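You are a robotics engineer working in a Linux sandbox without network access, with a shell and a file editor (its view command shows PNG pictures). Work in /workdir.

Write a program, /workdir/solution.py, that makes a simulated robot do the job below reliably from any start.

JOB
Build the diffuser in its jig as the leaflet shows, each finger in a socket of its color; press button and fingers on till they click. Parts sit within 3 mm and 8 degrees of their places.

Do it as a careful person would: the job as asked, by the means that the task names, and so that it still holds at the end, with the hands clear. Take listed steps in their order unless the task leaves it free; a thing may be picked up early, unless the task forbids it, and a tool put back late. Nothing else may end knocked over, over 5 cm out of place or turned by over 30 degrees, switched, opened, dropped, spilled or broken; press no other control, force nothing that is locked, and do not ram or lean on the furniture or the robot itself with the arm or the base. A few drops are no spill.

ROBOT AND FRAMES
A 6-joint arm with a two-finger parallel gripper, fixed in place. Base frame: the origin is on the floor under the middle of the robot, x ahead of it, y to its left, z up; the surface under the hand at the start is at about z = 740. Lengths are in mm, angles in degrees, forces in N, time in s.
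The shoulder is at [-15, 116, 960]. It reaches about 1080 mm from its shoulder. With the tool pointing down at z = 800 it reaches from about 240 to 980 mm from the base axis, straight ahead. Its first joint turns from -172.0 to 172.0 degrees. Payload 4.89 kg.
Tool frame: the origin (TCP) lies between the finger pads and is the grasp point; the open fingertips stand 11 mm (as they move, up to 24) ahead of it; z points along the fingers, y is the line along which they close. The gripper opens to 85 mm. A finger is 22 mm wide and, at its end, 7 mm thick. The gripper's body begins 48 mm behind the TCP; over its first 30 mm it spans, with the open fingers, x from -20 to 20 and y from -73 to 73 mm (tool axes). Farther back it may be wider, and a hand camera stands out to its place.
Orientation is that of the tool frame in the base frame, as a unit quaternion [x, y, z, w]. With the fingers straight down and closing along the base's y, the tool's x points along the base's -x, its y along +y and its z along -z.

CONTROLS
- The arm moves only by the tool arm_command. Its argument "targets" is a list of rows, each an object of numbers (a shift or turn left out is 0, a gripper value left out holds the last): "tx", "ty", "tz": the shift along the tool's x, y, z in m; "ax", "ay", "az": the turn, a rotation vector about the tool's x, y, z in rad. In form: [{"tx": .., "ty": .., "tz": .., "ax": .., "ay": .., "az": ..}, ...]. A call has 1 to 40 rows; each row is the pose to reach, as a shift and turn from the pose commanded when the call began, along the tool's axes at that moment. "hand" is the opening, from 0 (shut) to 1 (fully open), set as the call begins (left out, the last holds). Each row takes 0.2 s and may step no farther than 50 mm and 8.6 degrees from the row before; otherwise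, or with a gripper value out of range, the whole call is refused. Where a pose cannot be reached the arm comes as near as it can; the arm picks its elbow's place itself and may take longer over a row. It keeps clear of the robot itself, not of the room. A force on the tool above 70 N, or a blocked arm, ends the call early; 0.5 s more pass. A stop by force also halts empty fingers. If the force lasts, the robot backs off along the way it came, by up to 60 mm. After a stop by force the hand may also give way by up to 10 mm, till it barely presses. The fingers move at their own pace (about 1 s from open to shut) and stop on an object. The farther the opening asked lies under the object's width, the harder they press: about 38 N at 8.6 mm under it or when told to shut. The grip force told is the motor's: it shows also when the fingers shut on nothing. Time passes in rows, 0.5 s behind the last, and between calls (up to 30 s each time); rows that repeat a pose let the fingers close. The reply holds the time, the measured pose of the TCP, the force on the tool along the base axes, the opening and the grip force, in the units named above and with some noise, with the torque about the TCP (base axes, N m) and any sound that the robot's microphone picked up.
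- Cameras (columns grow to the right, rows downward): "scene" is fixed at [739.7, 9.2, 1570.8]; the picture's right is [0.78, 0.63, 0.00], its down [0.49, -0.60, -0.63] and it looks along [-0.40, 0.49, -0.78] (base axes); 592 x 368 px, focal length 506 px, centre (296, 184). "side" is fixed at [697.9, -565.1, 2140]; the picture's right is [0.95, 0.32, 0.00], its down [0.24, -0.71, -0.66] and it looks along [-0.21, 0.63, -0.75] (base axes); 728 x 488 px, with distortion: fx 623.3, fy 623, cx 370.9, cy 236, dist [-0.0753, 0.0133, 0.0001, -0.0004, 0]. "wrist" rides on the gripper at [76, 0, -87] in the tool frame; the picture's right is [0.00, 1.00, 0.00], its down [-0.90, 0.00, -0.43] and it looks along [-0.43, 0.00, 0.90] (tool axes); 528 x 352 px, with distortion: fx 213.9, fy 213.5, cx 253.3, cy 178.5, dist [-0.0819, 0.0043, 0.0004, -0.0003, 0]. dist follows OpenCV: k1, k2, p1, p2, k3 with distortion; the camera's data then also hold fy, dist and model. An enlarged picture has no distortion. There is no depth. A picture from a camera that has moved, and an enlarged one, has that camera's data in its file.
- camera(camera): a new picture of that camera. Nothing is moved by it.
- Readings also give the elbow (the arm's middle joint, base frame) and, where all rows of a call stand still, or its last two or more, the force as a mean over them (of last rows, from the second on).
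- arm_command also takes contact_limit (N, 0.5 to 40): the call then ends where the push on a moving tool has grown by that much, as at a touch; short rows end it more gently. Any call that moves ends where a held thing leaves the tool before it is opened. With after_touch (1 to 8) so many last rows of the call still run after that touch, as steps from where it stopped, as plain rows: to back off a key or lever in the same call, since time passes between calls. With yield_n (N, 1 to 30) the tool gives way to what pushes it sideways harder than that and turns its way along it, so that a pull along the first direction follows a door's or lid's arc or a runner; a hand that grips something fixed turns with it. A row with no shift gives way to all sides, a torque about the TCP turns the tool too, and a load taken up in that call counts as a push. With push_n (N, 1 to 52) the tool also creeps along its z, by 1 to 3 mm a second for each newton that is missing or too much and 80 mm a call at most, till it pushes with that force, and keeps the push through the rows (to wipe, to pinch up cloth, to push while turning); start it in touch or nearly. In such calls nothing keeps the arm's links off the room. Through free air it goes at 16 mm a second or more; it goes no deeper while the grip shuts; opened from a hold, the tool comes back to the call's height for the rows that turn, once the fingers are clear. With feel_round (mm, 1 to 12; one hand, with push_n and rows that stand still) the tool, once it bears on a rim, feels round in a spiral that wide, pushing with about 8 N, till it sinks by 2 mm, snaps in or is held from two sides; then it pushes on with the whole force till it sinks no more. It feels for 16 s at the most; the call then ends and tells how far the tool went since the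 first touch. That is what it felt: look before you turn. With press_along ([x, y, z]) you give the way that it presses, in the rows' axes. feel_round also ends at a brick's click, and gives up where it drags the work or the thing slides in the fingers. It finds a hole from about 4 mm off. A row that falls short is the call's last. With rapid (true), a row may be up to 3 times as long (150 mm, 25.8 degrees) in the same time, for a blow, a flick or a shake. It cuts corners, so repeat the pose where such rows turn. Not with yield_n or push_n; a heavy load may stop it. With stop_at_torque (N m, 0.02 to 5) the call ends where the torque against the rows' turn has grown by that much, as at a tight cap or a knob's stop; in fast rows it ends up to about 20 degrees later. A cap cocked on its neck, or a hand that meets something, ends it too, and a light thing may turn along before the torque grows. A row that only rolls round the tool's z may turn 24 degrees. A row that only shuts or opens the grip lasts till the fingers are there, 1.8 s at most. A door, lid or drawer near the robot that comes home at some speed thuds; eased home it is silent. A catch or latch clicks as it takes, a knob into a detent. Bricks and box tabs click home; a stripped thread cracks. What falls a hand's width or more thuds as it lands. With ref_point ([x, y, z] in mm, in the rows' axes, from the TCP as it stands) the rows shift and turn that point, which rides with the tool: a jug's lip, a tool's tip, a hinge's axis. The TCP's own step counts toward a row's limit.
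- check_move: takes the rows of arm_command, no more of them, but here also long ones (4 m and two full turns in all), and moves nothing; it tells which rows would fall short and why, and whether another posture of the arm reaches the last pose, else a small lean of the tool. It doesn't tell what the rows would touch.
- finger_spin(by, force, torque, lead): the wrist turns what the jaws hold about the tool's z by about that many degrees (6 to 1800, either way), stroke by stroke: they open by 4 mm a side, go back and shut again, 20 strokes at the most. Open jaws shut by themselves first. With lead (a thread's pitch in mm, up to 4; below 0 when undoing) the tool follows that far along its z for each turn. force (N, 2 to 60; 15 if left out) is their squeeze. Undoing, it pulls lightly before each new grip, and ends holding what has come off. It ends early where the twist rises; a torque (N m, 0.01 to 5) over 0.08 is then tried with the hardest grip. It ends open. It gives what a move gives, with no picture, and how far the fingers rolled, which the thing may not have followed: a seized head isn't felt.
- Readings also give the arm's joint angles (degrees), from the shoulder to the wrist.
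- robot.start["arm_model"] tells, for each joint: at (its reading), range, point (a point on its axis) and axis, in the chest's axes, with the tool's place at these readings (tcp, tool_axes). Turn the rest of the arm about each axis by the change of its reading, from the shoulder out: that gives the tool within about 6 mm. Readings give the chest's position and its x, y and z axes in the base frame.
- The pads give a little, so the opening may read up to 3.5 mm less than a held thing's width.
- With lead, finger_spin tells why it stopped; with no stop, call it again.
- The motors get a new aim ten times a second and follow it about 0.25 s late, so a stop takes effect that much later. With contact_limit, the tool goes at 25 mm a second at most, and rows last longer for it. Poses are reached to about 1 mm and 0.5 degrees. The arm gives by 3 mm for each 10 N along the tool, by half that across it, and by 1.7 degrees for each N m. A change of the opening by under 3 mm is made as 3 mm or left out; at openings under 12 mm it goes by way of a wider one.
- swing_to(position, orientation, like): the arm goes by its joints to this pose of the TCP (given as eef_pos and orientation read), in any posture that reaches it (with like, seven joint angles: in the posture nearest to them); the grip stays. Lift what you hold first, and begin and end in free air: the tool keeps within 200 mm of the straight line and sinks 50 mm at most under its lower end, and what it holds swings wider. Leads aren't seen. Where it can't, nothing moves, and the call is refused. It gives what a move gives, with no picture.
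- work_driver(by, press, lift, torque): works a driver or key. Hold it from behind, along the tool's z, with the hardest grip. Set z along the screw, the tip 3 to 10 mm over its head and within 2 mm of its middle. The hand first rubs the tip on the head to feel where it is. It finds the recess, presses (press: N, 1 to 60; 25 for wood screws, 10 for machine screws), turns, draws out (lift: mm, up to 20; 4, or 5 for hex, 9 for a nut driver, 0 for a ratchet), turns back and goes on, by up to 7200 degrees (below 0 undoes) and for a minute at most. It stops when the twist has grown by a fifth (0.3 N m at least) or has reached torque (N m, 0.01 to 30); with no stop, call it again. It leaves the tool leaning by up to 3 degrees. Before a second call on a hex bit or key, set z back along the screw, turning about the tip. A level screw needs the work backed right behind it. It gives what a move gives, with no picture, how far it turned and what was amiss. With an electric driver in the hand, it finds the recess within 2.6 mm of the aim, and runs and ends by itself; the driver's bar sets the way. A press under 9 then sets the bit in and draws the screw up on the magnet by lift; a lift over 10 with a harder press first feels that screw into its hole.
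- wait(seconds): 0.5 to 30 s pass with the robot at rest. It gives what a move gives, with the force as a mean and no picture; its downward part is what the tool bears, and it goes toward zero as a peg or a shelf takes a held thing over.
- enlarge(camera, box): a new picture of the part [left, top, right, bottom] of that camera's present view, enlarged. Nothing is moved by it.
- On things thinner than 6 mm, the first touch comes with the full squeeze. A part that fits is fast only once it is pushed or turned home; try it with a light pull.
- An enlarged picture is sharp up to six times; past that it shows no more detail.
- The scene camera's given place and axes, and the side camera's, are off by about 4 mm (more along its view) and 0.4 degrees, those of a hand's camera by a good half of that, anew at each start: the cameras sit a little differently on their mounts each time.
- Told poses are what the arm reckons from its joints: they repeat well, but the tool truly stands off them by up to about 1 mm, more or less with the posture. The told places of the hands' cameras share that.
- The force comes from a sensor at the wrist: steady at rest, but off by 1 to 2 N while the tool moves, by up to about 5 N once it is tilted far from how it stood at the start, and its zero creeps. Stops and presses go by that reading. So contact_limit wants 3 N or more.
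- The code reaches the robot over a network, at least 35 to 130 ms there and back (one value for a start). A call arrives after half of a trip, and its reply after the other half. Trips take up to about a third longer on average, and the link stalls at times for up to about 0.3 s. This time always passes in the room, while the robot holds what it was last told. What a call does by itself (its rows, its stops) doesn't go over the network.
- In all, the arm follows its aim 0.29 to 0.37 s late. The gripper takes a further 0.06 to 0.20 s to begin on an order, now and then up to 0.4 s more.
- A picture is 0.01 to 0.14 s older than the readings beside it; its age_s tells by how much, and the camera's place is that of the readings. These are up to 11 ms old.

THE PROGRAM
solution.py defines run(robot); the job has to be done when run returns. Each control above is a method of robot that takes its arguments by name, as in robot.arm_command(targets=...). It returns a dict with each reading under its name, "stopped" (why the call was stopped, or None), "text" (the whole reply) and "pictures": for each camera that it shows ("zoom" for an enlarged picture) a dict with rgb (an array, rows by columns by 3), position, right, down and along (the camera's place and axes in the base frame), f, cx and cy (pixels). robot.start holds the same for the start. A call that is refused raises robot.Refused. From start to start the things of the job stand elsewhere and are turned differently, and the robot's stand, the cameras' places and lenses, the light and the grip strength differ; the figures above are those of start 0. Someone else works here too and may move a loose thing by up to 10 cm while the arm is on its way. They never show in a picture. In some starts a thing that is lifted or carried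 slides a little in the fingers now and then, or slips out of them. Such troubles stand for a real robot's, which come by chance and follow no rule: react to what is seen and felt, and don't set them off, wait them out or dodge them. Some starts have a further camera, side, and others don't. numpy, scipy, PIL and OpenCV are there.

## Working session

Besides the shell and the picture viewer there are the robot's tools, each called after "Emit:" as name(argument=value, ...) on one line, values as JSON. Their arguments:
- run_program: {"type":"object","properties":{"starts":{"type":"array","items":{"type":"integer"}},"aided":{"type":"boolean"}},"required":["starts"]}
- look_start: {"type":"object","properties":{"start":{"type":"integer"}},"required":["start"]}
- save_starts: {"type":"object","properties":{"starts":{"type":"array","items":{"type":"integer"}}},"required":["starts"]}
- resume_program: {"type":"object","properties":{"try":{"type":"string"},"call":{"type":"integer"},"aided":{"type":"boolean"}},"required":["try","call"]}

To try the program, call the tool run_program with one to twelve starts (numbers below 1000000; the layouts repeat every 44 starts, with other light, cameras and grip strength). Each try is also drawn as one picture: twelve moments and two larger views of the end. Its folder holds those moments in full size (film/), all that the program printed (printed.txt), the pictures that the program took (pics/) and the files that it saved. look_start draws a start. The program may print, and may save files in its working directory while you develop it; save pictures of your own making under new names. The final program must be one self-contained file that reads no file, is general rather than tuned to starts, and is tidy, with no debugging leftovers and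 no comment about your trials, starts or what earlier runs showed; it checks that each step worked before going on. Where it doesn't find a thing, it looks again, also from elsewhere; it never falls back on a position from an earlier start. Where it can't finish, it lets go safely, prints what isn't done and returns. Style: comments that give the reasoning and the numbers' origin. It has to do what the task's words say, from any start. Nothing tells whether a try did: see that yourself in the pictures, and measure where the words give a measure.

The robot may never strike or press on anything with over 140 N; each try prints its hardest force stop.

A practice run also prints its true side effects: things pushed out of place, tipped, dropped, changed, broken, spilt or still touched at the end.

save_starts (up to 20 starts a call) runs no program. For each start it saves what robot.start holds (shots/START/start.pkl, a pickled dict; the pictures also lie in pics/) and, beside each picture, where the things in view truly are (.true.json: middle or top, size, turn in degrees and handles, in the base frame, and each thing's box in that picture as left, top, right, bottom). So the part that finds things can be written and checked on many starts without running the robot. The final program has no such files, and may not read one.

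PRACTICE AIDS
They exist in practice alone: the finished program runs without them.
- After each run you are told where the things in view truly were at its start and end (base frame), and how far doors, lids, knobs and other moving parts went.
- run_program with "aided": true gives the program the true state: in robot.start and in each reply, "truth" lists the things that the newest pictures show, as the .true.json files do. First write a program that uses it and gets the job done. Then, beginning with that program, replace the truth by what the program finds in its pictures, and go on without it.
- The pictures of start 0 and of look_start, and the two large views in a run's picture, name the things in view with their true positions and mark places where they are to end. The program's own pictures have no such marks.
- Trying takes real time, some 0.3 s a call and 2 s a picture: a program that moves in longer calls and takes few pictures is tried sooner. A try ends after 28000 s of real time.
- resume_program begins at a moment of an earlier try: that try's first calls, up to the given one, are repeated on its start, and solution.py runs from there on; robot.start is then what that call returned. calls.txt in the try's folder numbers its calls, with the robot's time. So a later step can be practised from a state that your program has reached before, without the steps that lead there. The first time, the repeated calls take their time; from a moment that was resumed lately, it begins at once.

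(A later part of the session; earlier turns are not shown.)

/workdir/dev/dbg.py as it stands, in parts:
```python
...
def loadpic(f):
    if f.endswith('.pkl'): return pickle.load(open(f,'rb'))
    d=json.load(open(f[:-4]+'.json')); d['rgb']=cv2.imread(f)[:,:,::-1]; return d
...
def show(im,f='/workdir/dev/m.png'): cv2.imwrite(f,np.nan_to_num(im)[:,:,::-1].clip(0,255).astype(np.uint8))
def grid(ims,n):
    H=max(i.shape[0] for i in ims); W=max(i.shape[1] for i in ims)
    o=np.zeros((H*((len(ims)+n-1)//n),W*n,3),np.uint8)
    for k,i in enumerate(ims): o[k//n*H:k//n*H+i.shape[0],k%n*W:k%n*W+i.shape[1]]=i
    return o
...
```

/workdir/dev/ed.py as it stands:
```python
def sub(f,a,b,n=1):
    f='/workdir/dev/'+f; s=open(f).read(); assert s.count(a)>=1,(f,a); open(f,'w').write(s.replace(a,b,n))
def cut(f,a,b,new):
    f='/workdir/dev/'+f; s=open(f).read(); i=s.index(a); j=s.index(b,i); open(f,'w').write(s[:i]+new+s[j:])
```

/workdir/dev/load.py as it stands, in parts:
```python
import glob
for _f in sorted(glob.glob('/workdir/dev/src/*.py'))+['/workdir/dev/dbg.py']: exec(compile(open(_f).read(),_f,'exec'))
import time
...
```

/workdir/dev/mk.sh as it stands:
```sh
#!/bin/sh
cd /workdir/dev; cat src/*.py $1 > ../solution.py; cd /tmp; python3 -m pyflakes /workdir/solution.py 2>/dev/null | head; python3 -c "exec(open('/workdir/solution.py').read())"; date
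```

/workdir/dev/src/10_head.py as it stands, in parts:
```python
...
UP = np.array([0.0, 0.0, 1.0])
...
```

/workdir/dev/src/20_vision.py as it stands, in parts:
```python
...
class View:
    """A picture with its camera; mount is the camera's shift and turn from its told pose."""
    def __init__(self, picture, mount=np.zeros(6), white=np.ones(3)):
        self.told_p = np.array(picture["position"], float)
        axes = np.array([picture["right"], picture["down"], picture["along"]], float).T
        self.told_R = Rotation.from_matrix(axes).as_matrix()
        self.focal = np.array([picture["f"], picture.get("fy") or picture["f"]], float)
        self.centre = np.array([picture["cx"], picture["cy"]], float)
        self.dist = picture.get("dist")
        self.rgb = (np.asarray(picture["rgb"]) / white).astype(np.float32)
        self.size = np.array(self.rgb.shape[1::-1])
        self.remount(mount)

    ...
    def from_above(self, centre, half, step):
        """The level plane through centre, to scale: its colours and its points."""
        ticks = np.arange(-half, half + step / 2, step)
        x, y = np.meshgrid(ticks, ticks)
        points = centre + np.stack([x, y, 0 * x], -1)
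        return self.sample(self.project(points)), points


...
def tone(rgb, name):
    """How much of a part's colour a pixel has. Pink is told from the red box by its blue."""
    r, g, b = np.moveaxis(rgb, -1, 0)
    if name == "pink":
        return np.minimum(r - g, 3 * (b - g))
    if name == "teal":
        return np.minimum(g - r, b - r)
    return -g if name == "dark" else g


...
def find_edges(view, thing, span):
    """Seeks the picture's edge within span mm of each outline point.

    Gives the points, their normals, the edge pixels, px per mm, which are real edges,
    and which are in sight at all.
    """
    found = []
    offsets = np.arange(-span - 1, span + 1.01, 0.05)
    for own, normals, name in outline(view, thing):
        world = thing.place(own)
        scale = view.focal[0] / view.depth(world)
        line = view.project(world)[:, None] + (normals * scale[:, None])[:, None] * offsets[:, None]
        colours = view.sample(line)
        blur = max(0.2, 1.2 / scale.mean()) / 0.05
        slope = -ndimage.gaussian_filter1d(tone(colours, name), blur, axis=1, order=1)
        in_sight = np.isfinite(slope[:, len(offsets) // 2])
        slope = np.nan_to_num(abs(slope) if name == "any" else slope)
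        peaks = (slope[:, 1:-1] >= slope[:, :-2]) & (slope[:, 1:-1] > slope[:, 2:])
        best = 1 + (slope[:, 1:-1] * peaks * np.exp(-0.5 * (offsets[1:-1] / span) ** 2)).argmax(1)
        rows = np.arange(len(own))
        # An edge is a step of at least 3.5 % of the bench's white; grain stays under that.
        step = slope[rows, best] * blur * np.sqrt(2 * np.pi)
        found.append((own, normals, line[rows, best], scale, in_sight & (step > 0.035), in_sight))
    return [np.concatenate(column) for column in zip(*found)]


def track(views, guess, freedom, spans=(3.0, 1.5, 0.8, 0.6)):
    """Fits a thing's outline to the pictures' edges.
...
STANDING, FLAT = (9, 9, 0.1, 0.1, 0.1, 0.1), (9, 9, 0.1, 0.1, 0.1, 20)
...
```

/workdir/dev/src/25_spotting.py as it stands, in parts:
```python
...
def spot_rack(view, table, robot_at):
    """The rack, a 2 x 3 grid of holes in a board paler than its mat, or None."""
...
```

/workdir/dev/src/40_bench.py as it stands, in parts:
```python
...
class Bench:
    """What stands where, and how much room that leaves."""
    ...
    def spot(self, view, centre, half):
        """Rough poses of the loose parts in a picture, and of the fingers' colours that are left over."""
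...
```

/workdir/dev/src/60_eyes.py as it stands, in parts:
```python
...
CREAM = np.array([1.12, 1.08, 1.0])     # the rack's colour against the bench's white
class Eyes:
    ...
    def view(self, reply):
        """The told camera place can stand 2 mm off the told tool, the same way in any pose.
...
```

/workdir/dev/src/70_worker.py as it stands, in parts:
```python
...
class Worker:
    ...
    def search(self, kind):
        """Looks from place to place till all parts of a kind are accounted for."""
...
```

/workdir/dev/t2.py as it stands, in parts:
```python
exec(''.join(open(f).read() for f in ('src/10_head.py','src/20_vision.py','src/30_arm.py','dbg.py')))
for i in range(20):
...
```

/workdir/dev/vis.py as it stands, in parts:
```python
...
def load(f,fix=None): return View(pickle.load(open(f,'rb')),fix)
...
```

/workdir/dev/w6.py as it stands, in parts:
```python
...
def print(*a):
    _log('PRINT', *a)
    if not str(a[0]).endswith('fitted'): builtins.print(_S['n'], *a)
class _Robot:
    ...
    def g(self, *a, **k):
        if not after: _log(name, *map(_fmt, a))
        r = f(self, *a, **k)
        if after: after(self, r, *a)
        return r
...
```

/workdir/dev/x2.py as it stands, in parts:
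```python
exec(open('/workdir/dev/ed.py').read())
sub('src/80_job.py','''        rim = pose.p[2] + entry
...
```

```bash
cd /workdir/dev; cat t27.py; cat t30.py | head -60; cat dbg.py; ls ../runs | sed 's/_start.*//' | uniq -c | tail -20
```

```text
exec(open('/workdir/dev/load.py').read())
import collections, re
from multiprocessing import Pool
def job(f):
    d=pickle.load(open(f,'rb'))
    if not d.get('held'): return None
    run,n=f.split('/')[-2],int(f[-7:-4]); v=pic(run,n)
    held=Thing(*d['held']); exp=held.carried_by(v.tool)
    if v.focal[0]<500: return None
    gap, tip = v.width / 2 - 0.8, tip_lead(v.width) + 0.8
    for low, high in (((-12, gap, tip - 40), (12, gap + 17, tip)), ((-20, gap + 2, -60), (20, gap + 34, tip - 40))):
        for side in (1, -1): v.blank(v.tool.place(box_points(low, high, 99) * [1, side, 1]))
    if not v.shows(exp.middle) or norm(v.project(exp.middle)-v.size/2)>150: return None
    sw=abs(held.axis[2])<0.9
    fr=HELD_PLATE if exp.kind=='plate' else HELD_LEANING if sw else HELD_UPRIGHT
    try: near, far = (track([v], exp, fr, spans) for spans in ((1.5, 0.8, 0.6), (6, 3, 1.5, 0.8, 0.6)))
    except Exception as e: return None
    return exp.kind,sw,round(max(near.match,far.match),2),run,n
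fs=[f for f in sorted(glob.glob('/workdir/runs/*/p[0-9]*.pkl')) if int(f.split('/')[-2][:3])>=8]
R=[r for r in Pool(4).map(job,fs,20) if r]
for k in ORDER:
    for sw in (0,1):
        x=sorted([r[2:] for r in R if r[0]==k and r[1]==sw])
        if x: print(k,sw,len(x),'median',x[len(x)//2][0],x[:8])
# builds a cache of top views with the true button place
exec(open('/workdir/dev/load.py').read())
import re
from multiprocessing import Pool
def job(f):
    run,n=f.split('/')[-2],int(re.findall(r's(\d+).pkl',f)[0])
    d=pickle.load(open(f,'rb'))
    if len(d['built'])>2 or not os.path.exists(f'/workdir/runs/{run}/p{n:03d}.pkl'): return
    v=pic(run,n)
    if not v.truth: return
    b=Bench(Thing('rack',*d['rack'])); b.built=[Thing(*x) for x in d['built']]; b.foot=d.get('foot',b.foot); b.bowl.p=d.get('bowl',b.bowl.p)
    t=[x for x in v.truth if x['name']=='center button']
    if d['args']:
        centre,radius=d['args']; rgb,pts=v.from_above(level(centre,b.table+7),1.3*radius,1.0); rgb[~b.in_sight(v,pts)]=np.nan; floor=b.table
        vis=bool(t) and t[0]['centre'][2]<775 and b.in_sight(v,np.array(t[0]['centre'])+lathe([(-8,11),(8,11)])).all() and (abs(t[0]['centre']-centre)[:2]<1.3*radius-15).all()
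    elif len(b.built)==2:
        face=b.built[1].place(8*UP); rgb,pts=v.from_above(face+7*UP,RIM_RADIUS,1.0); rgb[norm((pts-face)[...,:2])>RIM_RADIUS-2]=np.nan; floor=face[2]
        vis=bool(t) and 830<t[0]['centre'][2]<845
    else: return
    if not vis and int(run[:3])<39 and n%4: return
    im=np.where(np.isfinite(rgb),(np.nan_to_num(rgb)*170).clip(1,255),0).astype(np.uint8)
    return run,n,cv2.imencode('.png',im)[1],pts[0,0].copy(),floor,t and t[0],vis,b.station
fs=[f for f in sorted(glob.glob('/workdir/runs/*/s[0-9]*.pkl')) if int(f.split('/')[-2][:3])>=14]
fs=[f for f in fs if not(f.split('/')[-2] in('040_start42','040_start5','040_start17') and int(re.findall(r's(\d+).pkl',f)[0])>230)]
R=[r for r in Pool(2).map(job,fs,20) if r]
R=[r[:7]+((r[7].p,r[7].R),) for r in R]
pickle.dump(R,open('/tmp/tops.pkl','wb')); print(len(R),sum(bool(r[6]) for r in R))
import json,pickle,glob,os,sys
def loadpic(f):
    if f.endswith('.pkl'): return pickle.load(open(f,'rb'))
    d=json.load(open(f[:-4]+'.json')); d['rgb']=cv2.imread(f)[:,:,::-1]; return d
def draw(view,things,span=.8,gain=170,k=2):
    im=cv2.resize((np.nan_to_num(view.rgb)*gain).clip(0,255).astype(np.uint8),None,fx=k,fy=k,interpolation=cv2.INTER_CUBIC)
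    for t in things:
        own,n,seen,sc,real,_=find_edges(view,t,span)
        for u,s,r in zip(view.project(t.place(own)),seen,real):
            cv2.circle(im,tuple(np.rint(u*k-.5).astype(int)),1,(255,255,0),-1)
            if r: cv2.circle(im,tuple(np.rint(s*k-.5).astype(int)),1,(0,0,255),-1)
    return im
def show(im,f='/workdir/dev/m.png'): cv2.imwrite(f,np.nan_to_num(im)[:,:,::-1].clip(0,255).astype(np.uint8))
def grid(ims,n):
    H=max(i.shape[0] for i in ims); W=max(i.shape[1] for i in ims)
    o=np.zeros((H*((len(ims)+n-1)//n),W*n,3),np.uint8)
    for k,i in enumerate(ims): o[k//n*H:k//n*H+i.shape[0],k%n*W:k%n*W+i.shape[1]]=i
    return o
np.set_printoptions(suppress=True,linewidth=200,precision=2)
      1 021
      1 022
      6 023
      6 024
      6 025
      1 026
      1 028
      4 029
     10 030
      1 031
      1 032
      1 033
      1 034
      1 035
     10 036
      1 037
      1 038
      3 039
      6 040
      4 041
```

```bash
cd /workdir/runs; ls 036_start500 | head; cat 036_start500/printed.txt; ls 036_start500/pics | head -50; sed -n 1,70p 036_start500/calls.txt | cut -c1-160
```

```text
calls.txt
film
film.png
pics
printed.txt
solution.py
trying again: no air baffle was found
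air baffle fitted
face plate fitted
centre button fitted
long finger fitted
long finger fitted
long finger fitted
short finger fitted
trying again: the short finger is no longer where it was
short finger fitted
short finger fitted
000_scene.json
000_scene.png
000_side.json
000_side.png
000_wrist.json
000_wrist.png
002_zoom.json
002_zoom.png
005_zoom.json
005_zoom.png
007_zoom.json
007_zoom.png
009_zoom.json
009_zoom.png
012_zoom.json
012_zoom.png
014_zoom.json
014_zoom.png
017_zoom.json
017_zoom.png
019_zoom.json
019_zoom.png
022_zoom.json
022_zoom.png
024_zoom.json
024_zoom.png
027_zoom.json
027_zoom.png
029_zoom.json
029_zoom.png
032_zoom.json
032_zoom.png
034_zoom.json
034_zoom.png
037_zoom.json
037_zoom.png
039_zoom.json
039_zoom.png
040_zoom.json
040_zoom.png
043_zoom.json
043_zoom.png
045_zoom.json
045_zoom.png
048_zoom.json
048_zoom.png
050_zoom.json
050_zoom.png
053_zoom.json
053_zoom.png
1 2.6 s arm_command
2 2.7 s enlarge
3 6.7 s arm_command
4 6.8 s enlarge
5 8.8 s arm_command
6 8.9 s enlarge
7 11.1 s arm_command
8 11.2 s enlarge
9 15.0 s arm_command
10 15.1 s enlarge
11 17.3 s arm_command
12 17.4 s enlarge
13 21.2 s arm_command
14 21.4 s enlarge
15 23.4 s arm_command
16 23.5 s enlarge
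17 27.7 s arm_command
18 27.8 s enlarge
19 30.9 s arm_command
20 30.9 s enlarge
21 34.3 s arm_command
22 34.4 s enlarge
23 37.5 s arm_command
24 37.6 s enlarge
25 40.9 s arm_command
26 41.0 s enlarge
27 44.1 s arm_command
28 44.2 s enlarge
29 46.9 s arm_command
30 47.0 s enlarge
31 49.5 s arm_command
32 49.5 s enlarge
33 49.9 s enlarge
34 53.4 s arm_command
35 53.4 s enlarge
36 56.8 s arm_command
37 56.9 s enlarge
38 60.0 s arm_command
39 60.1 s enlarge
40 63.5 s arm_command
41 63.5 s enlarge
42 66.7 s arm_command
43 66.8 s enlarge
44 70.5 s arm_command
45 70.6 s enlarge
46 73.5 s arm_command
47 73.6 s enlarge
48 76.6 s arm_command
49 76.7 s enlarge
50 81.7 s arm_command
51 81.8 s enlarge
52 85.2 s arm_command
53 85.3 s enlarge
54 88.5 s arm_command
55 88.6 s enlarge
56 91.7 s arm_command
57 91.8 s enlarge
58 95.3 s arm_command
59 95.4 s enlarge
60 99.7 s arm_command
61 99.8 s enlarge
62 106.2 s arm_command
63 106.3 s enlarge
64 110.7 s arm_command
65 110.8 s enlarge
66 113.3 s arm_command
67 113.4 s enlarge
68 115.0 s arm_command
69 115.2 s enlarge
70 115.5 s enlarge
```

```bash
cd /workdir/dev; cat > t34.py <<'E'
exec(open('/workdir/dev/load.py').read())
fs=sorted(glob.glob('/workdir/runs/036_start500/pics/*_zoom.png'))
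print([f[-12:-9] for f in fs[:40]])
sel=[f for f in fs if f[-12:-9] in ('022','024','027','029','032','034','037','039','040')]+fs[32:35]
show(grid([cv2.resize(cv2.imread(f)[:,:,::-1],(440,293)) for f in sel],4))
E
python3 t34.py
```

```text
['002', '005', '007', '009', '012', '014', '017', '019', '022', '024', '027', '029', '032', '034', '037', '039', '040', '043', '045', '048', '050', '053', '055', '058', '060', '063', '065', '068', '070', '073', '075', '078', '080', '083', '085', '086', '088', '091', '093', '096']
```

View /workdir/dev/m.png

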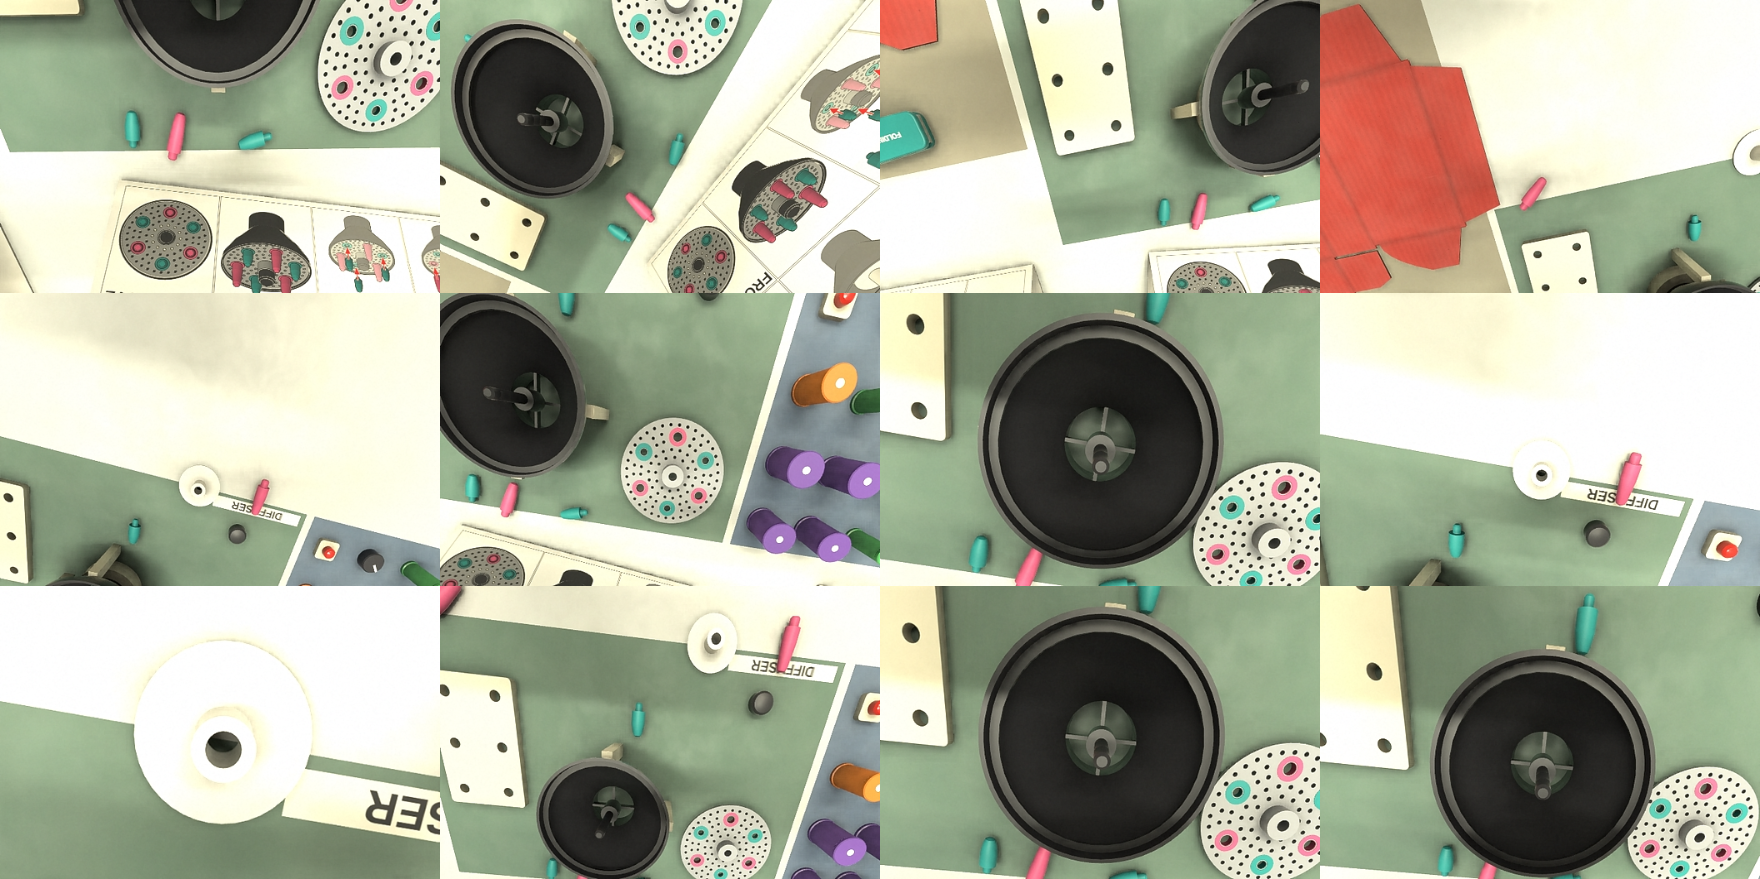

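```bash
cd /workdir/dev; cat > t35.py <<'E'
exec(open('/workdir/dev/load.py').read())
import re
# baffle on the bench: match in logged runs
rows=[]
for f in sorted(glob.glob('/workdir/runs/*/log.txt')):
    run=f.split('/')[-2]
    if int(run[:3])<14: continue
    L=open(f).read().splitlines()
    b=[(float(re.findall(r' m(\d\.\d\d)>',l)[0]),l[1:4]) for l in L if 'track <baffle' in l and re.search(r'\[[\d. ]+ 7[34]\d\.\d*\s*\]',l)]
    # plate in hand: tracks between pick plate and first touch_down
    p=[];on=False
    for l in L:
        if 'pick <plate' in l: on=True; p.append([])
        elif on and 'touch_down' in l: on=False
        elif on and 'track <plate' in l: p[-1].append(float(re.findall(r' m(\d\.\d\d)>',l)[0]))
    print(run,[x[0] for x in b][:6],p[:3])
E
python3 t35.py
```

```text
014_start2 [0.99, 0.75] [[0.99, 1.0, 1.0]]
014_start3 [1.0, 0.0, 1.0, 0.76] [[1.0, 1.0], [1.0, 1.0, 1.0]]
014_start4 [1.0, 0.8] [[1.0, 1.0, 1.0]]
014_start6 [1.0, 0.82] [[1.0, 1.0, 1.0]]
015_start44 [1.0, 0.77] [[1.0, 1.0, 1.0]]
015_start49 [1.0, 0.81] [[1.0, 1.0, 1.0]]
015_start52 [1.0, 0.79] [[1.0], [1.0], [1.0]]
015_start57 [1.0, 0.75] [[1.0, 1.0, 1.0]]
015_start62 [1.0, 0.81] [[1.0, 1.0, 1.0]]
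015_start63 [1.0, 0.75] [[1.0, 1.0, 1.0]]
016_start45 [1.0, 0.8] [[1.0, 1.0, 1.0]]
016_start46 [0.98, 0.78] [[1.0, 1.0, 1.0]]
016_start47 [1.0, 0.79] [[1.0, 1.0, 1.0]]
016_start52 [1.0, 0.81] [[0.05, 1.0], [1.0, 1.0, 1.0]]
017_start48 [0.89, 0.81] [[1.0, 1.0, 1.0]]
017_start50 [1.0, 0.76, 1.0, 0.69] [[1.0, 1.0, 1.0]]
017_start51 [1.0, 0.73, 1.0, 0.74] [[1.0, 0.16]]
017_start53 [1.0, 0.81, 1.0, 0.8, 1.0, 0.83] [[1.0, 1.0, 1.0]]
018_start54 [1.0, 0.8] [[1.0, 1.0, 1.0]]
018_start55 [1.0, 0.7] [[1.0, 1.0, 1.0]]
018_start56 [1.0, 0.75] [[1.0, 1.0, 1.0]]
018_start58 [1.0, 0.7] [[1.0, 1.0, 1.0]]
018_start59 [1.0, 0.1, 1.0, 0.73] [[1.0, 1.0, 1.0]]
018_start60 [1.0, 0.77] [[1.0, 1.0, 1.0]]
019_start58 [1.0, 0.7] [[1.0, 1.0, 1.0]]
019_start61 [1.0, 0.75] [[1.0, 1.0, 1.0]]
019_start88 [1.0, 0.82] [[1.0, 1.0, 1.0]]
019_start90 [0.98, 0.76] [[1.0, 1.0, 1.0]]
019_start91 [1.0, 0.79] [[1.0, 1.0, 1.0]]
019_start96 [1.0, 0.82] [[1.0, 1.0, 1.0]]
021_start61 [] []
022_start61 [] []
023_start92 [0.99, 0.82] [[1.0, 1.0, 1.0]]
023_start93 [1.0, 0.78] [[0.06, 1.0], [1.0, 1.0, 1.0]]
023_start94 [1.0, 0.82] [[1.0, 1.0, 1.0]]
023_start95 [1.0, 0.74] [[1.0, 1.0, 1.0]]
023_start97 [1.0, 0.78] [[1.0, 1.0, 1.0]]
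023_start99 [1.0, 0.71] [[1.0, 1.0, 1.0]]
024_start100 [1.0, 0.76] [[1.0, 1.0, 1.0]]
024_start101 [1.0, 0.8] [[1.0, 1.0, 1.0]]
024_start102 [1.0, 0.65] [[1.0, 1.0, 1.0]]
024_start95 [1.0, 0.74] [[1.0, 1.0, 1.0]]
024_start98 [1.0, 0.79] [[1.0, 1.0, 1.0]]
024_start99 [1.0, 0.69] [[1.0, 1.0], [1.0, 1.0, 1.0]]
026_start25 [1.0, 0.8] [[1.0, 1.0], [1.0, 1.0, 1.0]]
028_start25 [] []
029_start135 [1.0, 0.78] [[1.0, 1.0], [1.0, 1.0], [1.0, 1.0, 1.0]]
029_start142 [1.0, 0.79] [[1.0, 1.0, 1.0]]
029_start150 [1.0, 0.81] [[1.0, 1.0, 1.0]]
029_start69 [1.0, 0.8] [[1.0, 1.0, 1.0]]
031_start35 [1.0, 0.8] [[1.0, 1.0, 1.0]]
034_start29 [1.0, 0.82] [[1.0, 1.0, 1.0]]
035_start29 [1.0, 0.82] [[1.0, 1.0, 1.0]]
039_start17 [] []
039_start3 [] []
039_start42 [] []
040_start17 [1.0, 0.8] [[1.0, 1.0, 1.0]]
040_start3 [1.0, 0.76, 1.0, 0.75] [[1.0, 1.0, 1.0]]
040_start38 [] [[1.0, 1.0, 1.0]]
040_start42 [1.0, 0.81, 1.0, 0.8] [[1.0, 1.0, 1.0]]
040_start5 [1.0, 0.8] [[0.03, 1.0], [1.0, 1.0, 1.0]]
040_start8 [1.0, 0.8] [[1.0, 1.0, 1.0]]
041_start17 [1.0, 0.82] [[1.0, 1.0, 1.0]]
041_start38 [] [[1.0, 1.0, 1.0]]
041_start42 [1.0, 0.81] [[1.0, 1.0], [1.0, 1.0, 1.0]]
041_start5 [1.0, 0.8] [[1.0, 1.0, 1.0]]
```

```bash
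cd /workdir/dev; cat > t36.py <<'E'
exec(open('/workdir/dev/load.py').read())
R='/workdir/runs/036_start500/pics/'
fs=sorted(glob.glob(R+'*_zoom.png'))
for f in fs:
    d=loadpic(f); print(f[-12:-9], int(d['f']), 'sat %.2f'%(d['rgb'][...,1]>=250).mean(), end=' | ')
    if int(f[-12:-9])>100: break
print()
d=loadpic(R+'040_zoom.png'); g=d['rgb']
print(g[40:75:2,265].T); print(g[130:175:2,265].T)
ims=[np.clip((loadpic(R+n+'_zoom.png')['rgb'].astype(float)-215)*6.3,0,255) for n in ('040','086')]
show(grid(ims,2))
E
python3 t36.py
```

```text
002 346 sat 0.17 | 005 552 sat 0.37 | 007 334 sat 0.25 | 009 446 sat 0.28 | 012 469 sat 0.27 | 014 340 sat 0.13 | 017 336 sat 0.20 | 019 552 sat 0.34 | 022 364 sat 0.30 | 024 334 sat 0.33 | 027 334 sat 0.37 | 029 334 sat 0.39 | 032 334 sat 0.54 | 034 334 sat 0.15 | 037 431 sat 0.08 | 039 335 sat 0.61 | 040 1043 sat 0.64 | 043 334 sat 0.34 | 045 334 sat 0.35 | 048 334 sat 0.41 | 050 334 sat 0.56 | 053 334 sat 0.17 | 055 334 sat 0.79 | 058 334 sat 0.37 | 060 334 sat 0.26 | 063 334 sat 0.36 | 065 334 sat 0.37 | 068 334 sat 0.26 | 070 334 sat 0.37 | 073 334 sat 0.21 | 075 335 sat 0.38 | 078 334 sat 0.26 | 080 334 sat 0.21 | 083 428 sat 0.05 | 085 334 sat 0.10 | 086 986 sat 0.02 | 088 334 sat 0.29 | 091 334 sat 0.34 | 093 335 sat 0.44 | 096 334 sat 0.71 | 098 334 sat 0.11 | 101 334 sat 0.81 | 
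[[255 255 255 255 255 255 255 255 254 255 255 254 243 255 254 255 255 254]
 [255 255 255 255 255 255 255 255 254 255 255 254 240 255 254 255 254 254]
 [255 255 255 254 254 254 253 247 240 236 232 223 210 242 253 255 254 255]]
[[255 254 255 255 254 255 255 255 240 250 252 254 253 244 255 255 254 254 255 254 255 255 255]
 [255 254 255 255 255 254 255 255 234 241 245 248 248 240 255 255 254 255 255 255 255 254 255]
 [254 254 255 255 253 249 246 237 200 204 206 211 210 212 250 255 253 253 255 255 255 254 253]]
```

View /workdir/dev/m.png

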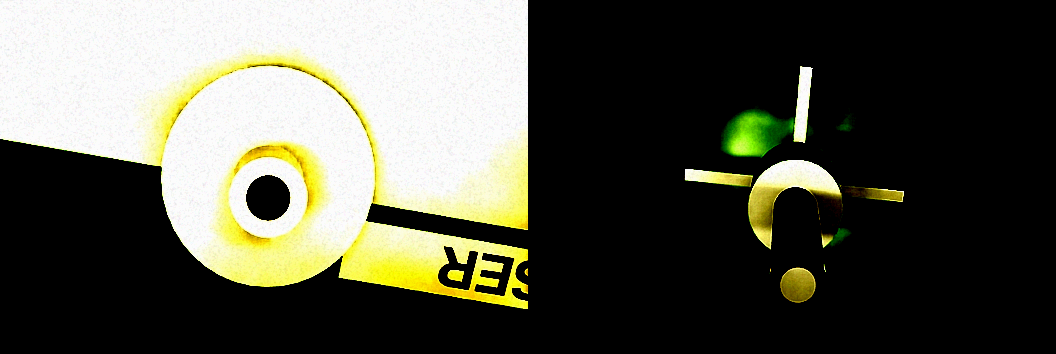

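```bash
cd /workdir/dev; cp -r src src_v4; python3 - <<'E'
exec(open('/workdir/dev/ed.py').read())
sub('src/20_vision.py','''        self.size = np.array(self.rgb.shape[1::-1])
''','''        self.burnt = 250 / white        # the camera clips at 255, give or take its grain
        self.size = np.array(self.rgb.shape[1::-1])
''')
sub('src/20_vision.py','''    return -g if name == "dark" else g
''','''    return -g       # "dark"
''')
sub('src/20_vision.py','''        slope = -ndimage.gaussian_filter1d(tone(colours, name), blur, axis=1, order=1)
        in_sight = np.isfinite(slope[:, len(offsets) // 2])
        slope = np.nan_to_num(abs(slope) if name == "any" else slope)
''','''        change = partial(ndimage.gaussian_filter1d, sigma=blur, axis=1, order=1)
        # White on white may burn out in all channels but one, or in all.
        slope = abs(change(colours)).max(-1) if name == "any" else -change(tone(colours, name))
        in_sight = np.isfinite(slope[:, len(offsets) // 2]) & ~(colours > view.burnt).all((1, 2))
        slope = np.nan_to_num(slope)
''')
E
cat > t37.py <<'E'
import sys
exec(open('/workdir/dev/load.py').read().replace("dev/src/","dev/"+sys.argv[1]+"/"))
R='/workdir/runs/036_start500/pics/'
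v0=View(loadpic(R+'005_zoom.png'),white=np.full(3,170.)); rack=spot_rack(v0,740,np.array([-15,116,960.]))
white=170*np.nanmedian(v0.from_above(rack.p+12*UP,30,2.)[0],axis=(0,1))/CREAM; print(white)
b=Bench(rack)
v=View(loadpic(R+'039_zoom.png'),white=white); f=[p for p in b.spot(v,np.array([312,535,740.]),170)[0] if p.kind=='baffle']
for g in (1,1.1,1.2,1.35):
    d=loadpic(R+'040_zoom.png'); d['rgb']=np.clip(d['rgb']*float(g),0,255); t=track([View(d,white=np.minimum(white*g,255/CREAM))],f[0],STANDING); print(g,t.p,round(t.match,2))
E
python3 t37.py src_v4; python3 t37.py src
```

```text
[227.5  235.93 225.04]
1 [309.13 534.43 740.01] 0.6
1.1 [309.16 534.43 740.  ] 0.39
1.2 [309.16 534.44 740.  ] 0.39
1.35 [309.17 534.45 740.  ] 0.39
[227.5  235.93 225.04]
1 [309.13 534.42 740.01] 1.0
1.1 [309.1  534.41 740.02] 0.91
1.2 [309.15 534.43 740.  ] 0.77
1.35 [309.17 534.44 740.  ] 1.0
```

Emit:
save_starts(starts=[2000,2001,2002,2003,2004,2005,2006,2007,2008,2009,2010,2011,2012,2013,2014,2015,2016,2017,2018,2019])

```text
shots/2000: start.pkl, pics/000_scene.true.json, pics/000_wrist.true.json, pics/000_side.true.json
shots/2001: start.pkl, pics/000_scene.true.json, pics/000_wrist.true.json, pics/000_side.true.json
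shots/2002: start.pkl, pics/000_scene.true.json, pics/000_wrist.true.json, pics/000_side.true.json
shots/2003: start.pkl, pics/000_scene.true.json, pics/000_wrist.true.json, pics/000_side.true.json
shots/2004: start.pkl, pics/000_scene.true.json, pics/000_wrist.true.json, pics/000_side.true.json
shots/2005: start.pkl, pics/000_scene.true.json, pics/000_wrist.true.json, pics/000_side.true.json
shots/2006: start.pkl, pics/000_scene.true.json, pics/000_wrist.true.json, pics/000_side.true.json
shots/2007: start.pkl, pics/000_scene.true.json, pics/000_wrist.true.json, pics/000_side.true.json
shots/2008: start.pkl, pics/000_scene.true.json, pics/000_wrist.true.json, pics/000_side.true.json
shots/2009: start.pkl, pics/000_scene.true.json, pics/000_wrist.true.json, pics/000_side.true.json
shots/2010: start.pkl, pics/000_scene.true.json, pics/000_wrist.true.json, pics/000_side.true.json
shots/2011: start.pkl, pics/000_scene.true.json, pics/000_wrist.true.json, pics/000_side.true.json
shots/2012: start.pkl, pics/000_scene.true.json, pics/000_wrist.true.json, pics/000_side.true.json
shots/2013: start.pkl, pics/000_scene.true.json, pics/000_wrist.true.json, pics/000_side.true.json
shots/2014: start.pkl, pics/000_scene.true.json, pics/000_wrist.true.json, pics/000_side.true.json
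shots/2015: start.pkl, pics/000_scene.true.json, pics/000_wrist.true.json, pics/000_side.true.json
shots/2016: start.pkl, pics/000_scene.true.json, pics/000_wrist.true.json, pics/000_side.true.json
shots/2017: start.pkl, pics/000_scene.true.json, pics/000_wrist.true.json, pics/000_side.true.json
shots/2018: start.pkl, pics/000_scene.true.json, pics/000_wrist.true.json, pics/000_side.true.json
shots/2019: start.pkl, pics/000_scene.true.json, pics/000_wrist.true.json, pics/000_side.true.json
```

Emit:
save_starts(starts=[2020,2021,2022,2023,2024,2025,2026,2027,2028,2029,2030,2031,2032,2033,2034,2035,2036,2037,2038,2039])

```text
shots/2020: start.pkl, pics/000_scene.true.json, pics/000_wrist.true.json, pics/000_side.true.json
shots/2021: start.pkl, pics/000_scene.true.json, pics/000_wrist.true.json, pics/000_side.true.json
shots/2022: start.pkl, pics/000_scene.true.json, pics/000_wrist.true.json, pics/000_side.true.json
shots/2023: start.pkl, pics/000_scene.true.json, pics/000_wrist.true.json, pics/000_side.true.json
shots/2024: start.pkl, pics/000_scene.true.json, pics/000_wrist.true.json, pics/000_side.true.json
shots/2025: start.pkl, pics/000_scene.true.json, pics/000_wrist.true.json, pics/000_side.true.json
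shots/2026: start.pkl, pics/000_scene.true.json, pics/000_wrist.true.json, pics/000_side.true.json
shots/2027: start.pkl, pics/000_scene.true.json, pics/000_wrist.true.json, pics/000_side.true.json
shots/2028: start.pkl, pics/000_scene.true.json, pics/000_wrist.true.json, pics/000_side.true.json
shots/2029: start.pkl, pics/000_scene.true.json, pics/000_wrist.true.json, pics/000_side.true.json
shots/2030: start.pkl, pics/000_scene.true.json, pics/000_wrist.true.json, pics/000_side.true.json
shots/2031: start.pkl, pics/000_scene.true.json, pics/000_wrist.true.json, pics/000_side.true.json
shots/2032: start.pkl, pics/000_scene.true.json, pics/000_wrist.true.json, pics/000_side.true.json
shots/2033: start.pkl, pics/000_scene.true.json, pics/000_wrist.true.json, pics/000_side.true.json
shots/2034: start.pkl, pics/000_scene.true.json, pics/000_wrist.true.json, pics/000_side.true.json
shots/2035: start.pkl, pics/000_scene.true.json, pics/000_wrist.true.json, pics/000_side.true.json
shots/2036: start.pkl, pics/000_scene.true.json, pics/000_wrist.true.json, pics/000_side.true.json
shots/2037: start.pkl, pics/000_scene.true.json, pics/000_wrist.true.json, pics/000_side.true.json
shots/2038: start.pkl, pics/000_scene.true.json, pics/000_wrist.true.json, pics/000_side.true.json
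shots/2039: start.pkl, pics/000_scene.true.json, pics/000_wrist.true.json, pics/000_side.true.json
```

Emit:
save_starts(starts=[2040,2041,2042,2043,2044,2045,2046,2047,2048,2049,2050,2051,2052,2053,2054,2055,2056,2057,2058,2059])

```text
shots/2040: start.pkl, pics/000_scene.true.json, pics/000_wrist.true.json, pics/000_side.true.json
shots/2041: start.pkl, pics/000_scene.true.json, pics/000_wrist.true.json, pics/000_side.true.json
shots/2042: start.pkl, pics/000_scene.true.json, pics/000_wrist.true.json, pics/000_side.true.json
shots/2043: start.pkl, pics/000_scene.true.json, pics/000_wrist.true.json, pics/000_side.true.json
shots/2044: start.pkl, pics/000_scene.true.json, pics/000_wrist.true.json, pics/000_side.true.json
shots/2045: start.pkl, pics/000_scene.true.json, pics/000_wrist.true.json, pics/000_side.true.json
shots/2046: start.pkl, pics/000_scene.true.json, pics/000_wrist.true.json, pics/000_side.true.json
shots/2047: start.pkl, pics/000_scene.true.json, pics/000_wrist.true.json, pics/000_side.true.json
shots/2048: start.pkl, pics/000_scene.true.json, pics/000_wrist.true.json, pics/000_side.true.json
shots/2049: start.pkl, pics/000_scene.true.json, pics/000_wrist.true.json, pics/000_side.true.json
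shots/2050: start.pkl, pics/000_scene.true.json, pics/000_wrist.true.json, pics/000_side.true.json
shots/2051: start.pkl, pics/000_scene.true.json, pics/000_wrist.true.json, pics/000_side.true.json
shots/2052: start.pkl, pics/000_scene.true.json, pics/000_wrist.true.json, pics/000_side.true.json
shots/2053: start.pkl, pics/000_scene.true.json, pics/000_wrist.true.json, pics/000_side.true.json
shots/2054: start.pkl, pics/000_scene.true.json, pics/000_wrist.true.json, pics/000_side.true.json
shots/2055: start.pkl, pics/000_scene.true.json, pics/000_wrist.true.json, pics/000_side.true.json
shots/2056: start.pkl, pics/000_scene.true.json, pics/000_wrist.true.json, pics/000_side.true.json
shots/2057: start.pkl, pics/000_scene.true.json, pics/000_wrist.true.json, pics/000_side.true.json
shots/2058: start.pkl, pics/000_scene.true.json, pics/000_wrist.true.json, pics/000_side.true.json
shots/2059: start.pkl, pics/000_scene.true.json, pics/000_wrist.true.json, pics/000_side.true.json
```

```bash
cd /workdir/dev; cat > t38.py <<'E'
exec(open('/workdir/dev/load.py').read())
rows={}
for f in glob.glob('/workdir/shots/*/pics/000_wrist.png')+glob.glob('/workdir/runs/*/pics/000_wrist.png'):
    n=f.split('/')[-3]; run='start' in n; n=int(n.split('start')[-1])
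    g=cv2.imread(f)[:170,:,::-1].astype(float); bright=g[g[...,1]>np.percentile(g[...,1],70)-.1]
    noise=np.median(abs(g[...,1]-cv2.medianBlur(g[...,1].astype(np.uint8),5)).ravel()[::3]+0); nz=np.mean(np.minimum(abs(g[...,1]-cv2.medianBlur(g[...,1].astype(np.uint8),5)),8))
    rows[n]=(np.median(bright,0).round(),round((g[...,1]>=250).mean(),2),round(nz,1),run or rows.get(n,(0,0,0,False))[3])
S=sorted(rows,key=lambda n:(rows[n][0][1],rows[n][1]))
print(len(S))
for n in S[:8]+S[-12:]: print(n,*rows[n])
print('cast'); S=sorted(rows,key=lambda n:rows[n][0][0]/rows[n][0][2])
for n in S[:4]+S[-4:]: print(n,*rows[n])
print('grain'); S=sorted(rows,key=lambda n:rows[n][2]/rows[n][0][1])
for n in S[-6:]: print(n,*rows[n])
E
python3 t38.py
```

```text
144
2039 [109. 108.  95.] 0.0 1.1 False
26 [129. 125. 109.] 0.0 0.8 True
38 [131. 129. 106.] 0.0 0.8 True
2022 [146. 135. 117.] 0.0 1.2 False
2019 [140. 137. 127.] 0.0 1.4 False
97 [148. 147. 131.] 0.0 1.7 True
69 [159. 149. 133.] 0.0 1.3 True
49 [150. 149. 129.] 0.0 1.0 True
2044 [249. 244. 223.] 0.03 1.8 False
2006 [233. 246. 239.] 0.04 1.7 False
23 [255. 249. 223.] 0.12 1.2 True
2059 [255. 252. 223.] 0.2 1.3 False
2026 [255. 253. 230.] 0.19 1.2 False
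2029 [254. 254. 250.] 0.2 1.5 False
30 [253. 254. 229.] 0.23 1.5 True
45 [255. 254. 229.] 0.31 1.4 True
37 [250. 255. 255.] 0.25 1.5 True
2050 [255. 255. 234.] 0.29 1.0 False
2027 [255. 255. 247.] 0.37 1.1 False
500 [255. 255. 254.] 0.44 1.2 True
cast
2041 [192. 210. 213.] 0.0 1.2 False
34 [214. 233. 230.] 0.11 1.1 True
135 [200. 217. 211.] 0.0 2.1 True
55 [174. 187. 183.] 0.0 1.0 True
96 [206. 187. 161.] 0.0 1.2 True
2002 [220. 202. 170.] 0.05 1.4 False
59 [225. 206. 171.] 0.0 1.3 True
2057 [223. 203. 168.] 0.0 1.4 False
grain
12 [166. 163. 148.] 0.0 2.0 False
42 [173. 178. 163.] 0.0 2.2 True
24 [164. 166. 154.] 0.0 2.1 True
2008 [188. 172. 147.] 0.0 2.3 False
2055 [158. 153. 136.] 0.0 2.1 False
1 [169. 165. 148.] 0.0 2.8 True
```

```bash
cd /workdir/runs; for d in 0[0-4]*; do if ! grep -q "DROP" $d/solution.py 2>/dev/null; then n=$((n+1)); grep -ah "slipped" $d/printed.txt | sed "s/^/$d /" | sed 's/trying again: the//' | cut -c1-80; fi; done; echo total $n
```

```text
011_start0 243  short finger slipped out of the hand
012_start3 299  short finger slipped out of the hand
012_start3 380  short finger slipped out of the hand
012_start4 119  long finger slipped out of the hand
012_start6 356  short finger slipped out of the hand
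012_start8 278  short finger slipped out of the hand
014_start3 65  face plate slipped out of the hand
014_start6 93  long finger slipped out of the hand
015_start63 209  long finger slipped out of the hand
025_start22  long finger slipped out of the hand
025_start22  long finger slipped out of the hand
025_start22  long finger slipped out of the hand
025_start25  long finger slipped out of the hand
026_start25 59  face plate slipped out of the hand
028_start25 21  long finger slipped out of the hand
028_start25 34  long finger slipped out of the hand
029_start135 62  face plate slipped out of the hand
029_start135 76  face plate slipped out of the hand
029_start135 234  long finger slipped out of the hand
030_start26  long finger slipped out of the hand
030_start26  short finger slipped out of the hand
030_start27  short finger slipped out of the hand
036_start113  long finger slipped out of the hand
036_start36  centre button slipped out of the hand
036_start40  air baffle slipped out of the hand
036_start40  long finger slipped out of the hand
total 77grep: 002_start1/printed.txt: No such file or directory
```

```bash
cd /workdir/dev; (cat wrap.py drop2.py; echo "DROP_KINDS, DROP_MAX, DROP_TILT, STOP_AFTER = ('baffle', 'plate'), 2, (0, 20), 'plate'") > w7.py; ./mk.sh w7.py
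```

```text
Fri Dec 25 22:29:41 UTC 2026
```

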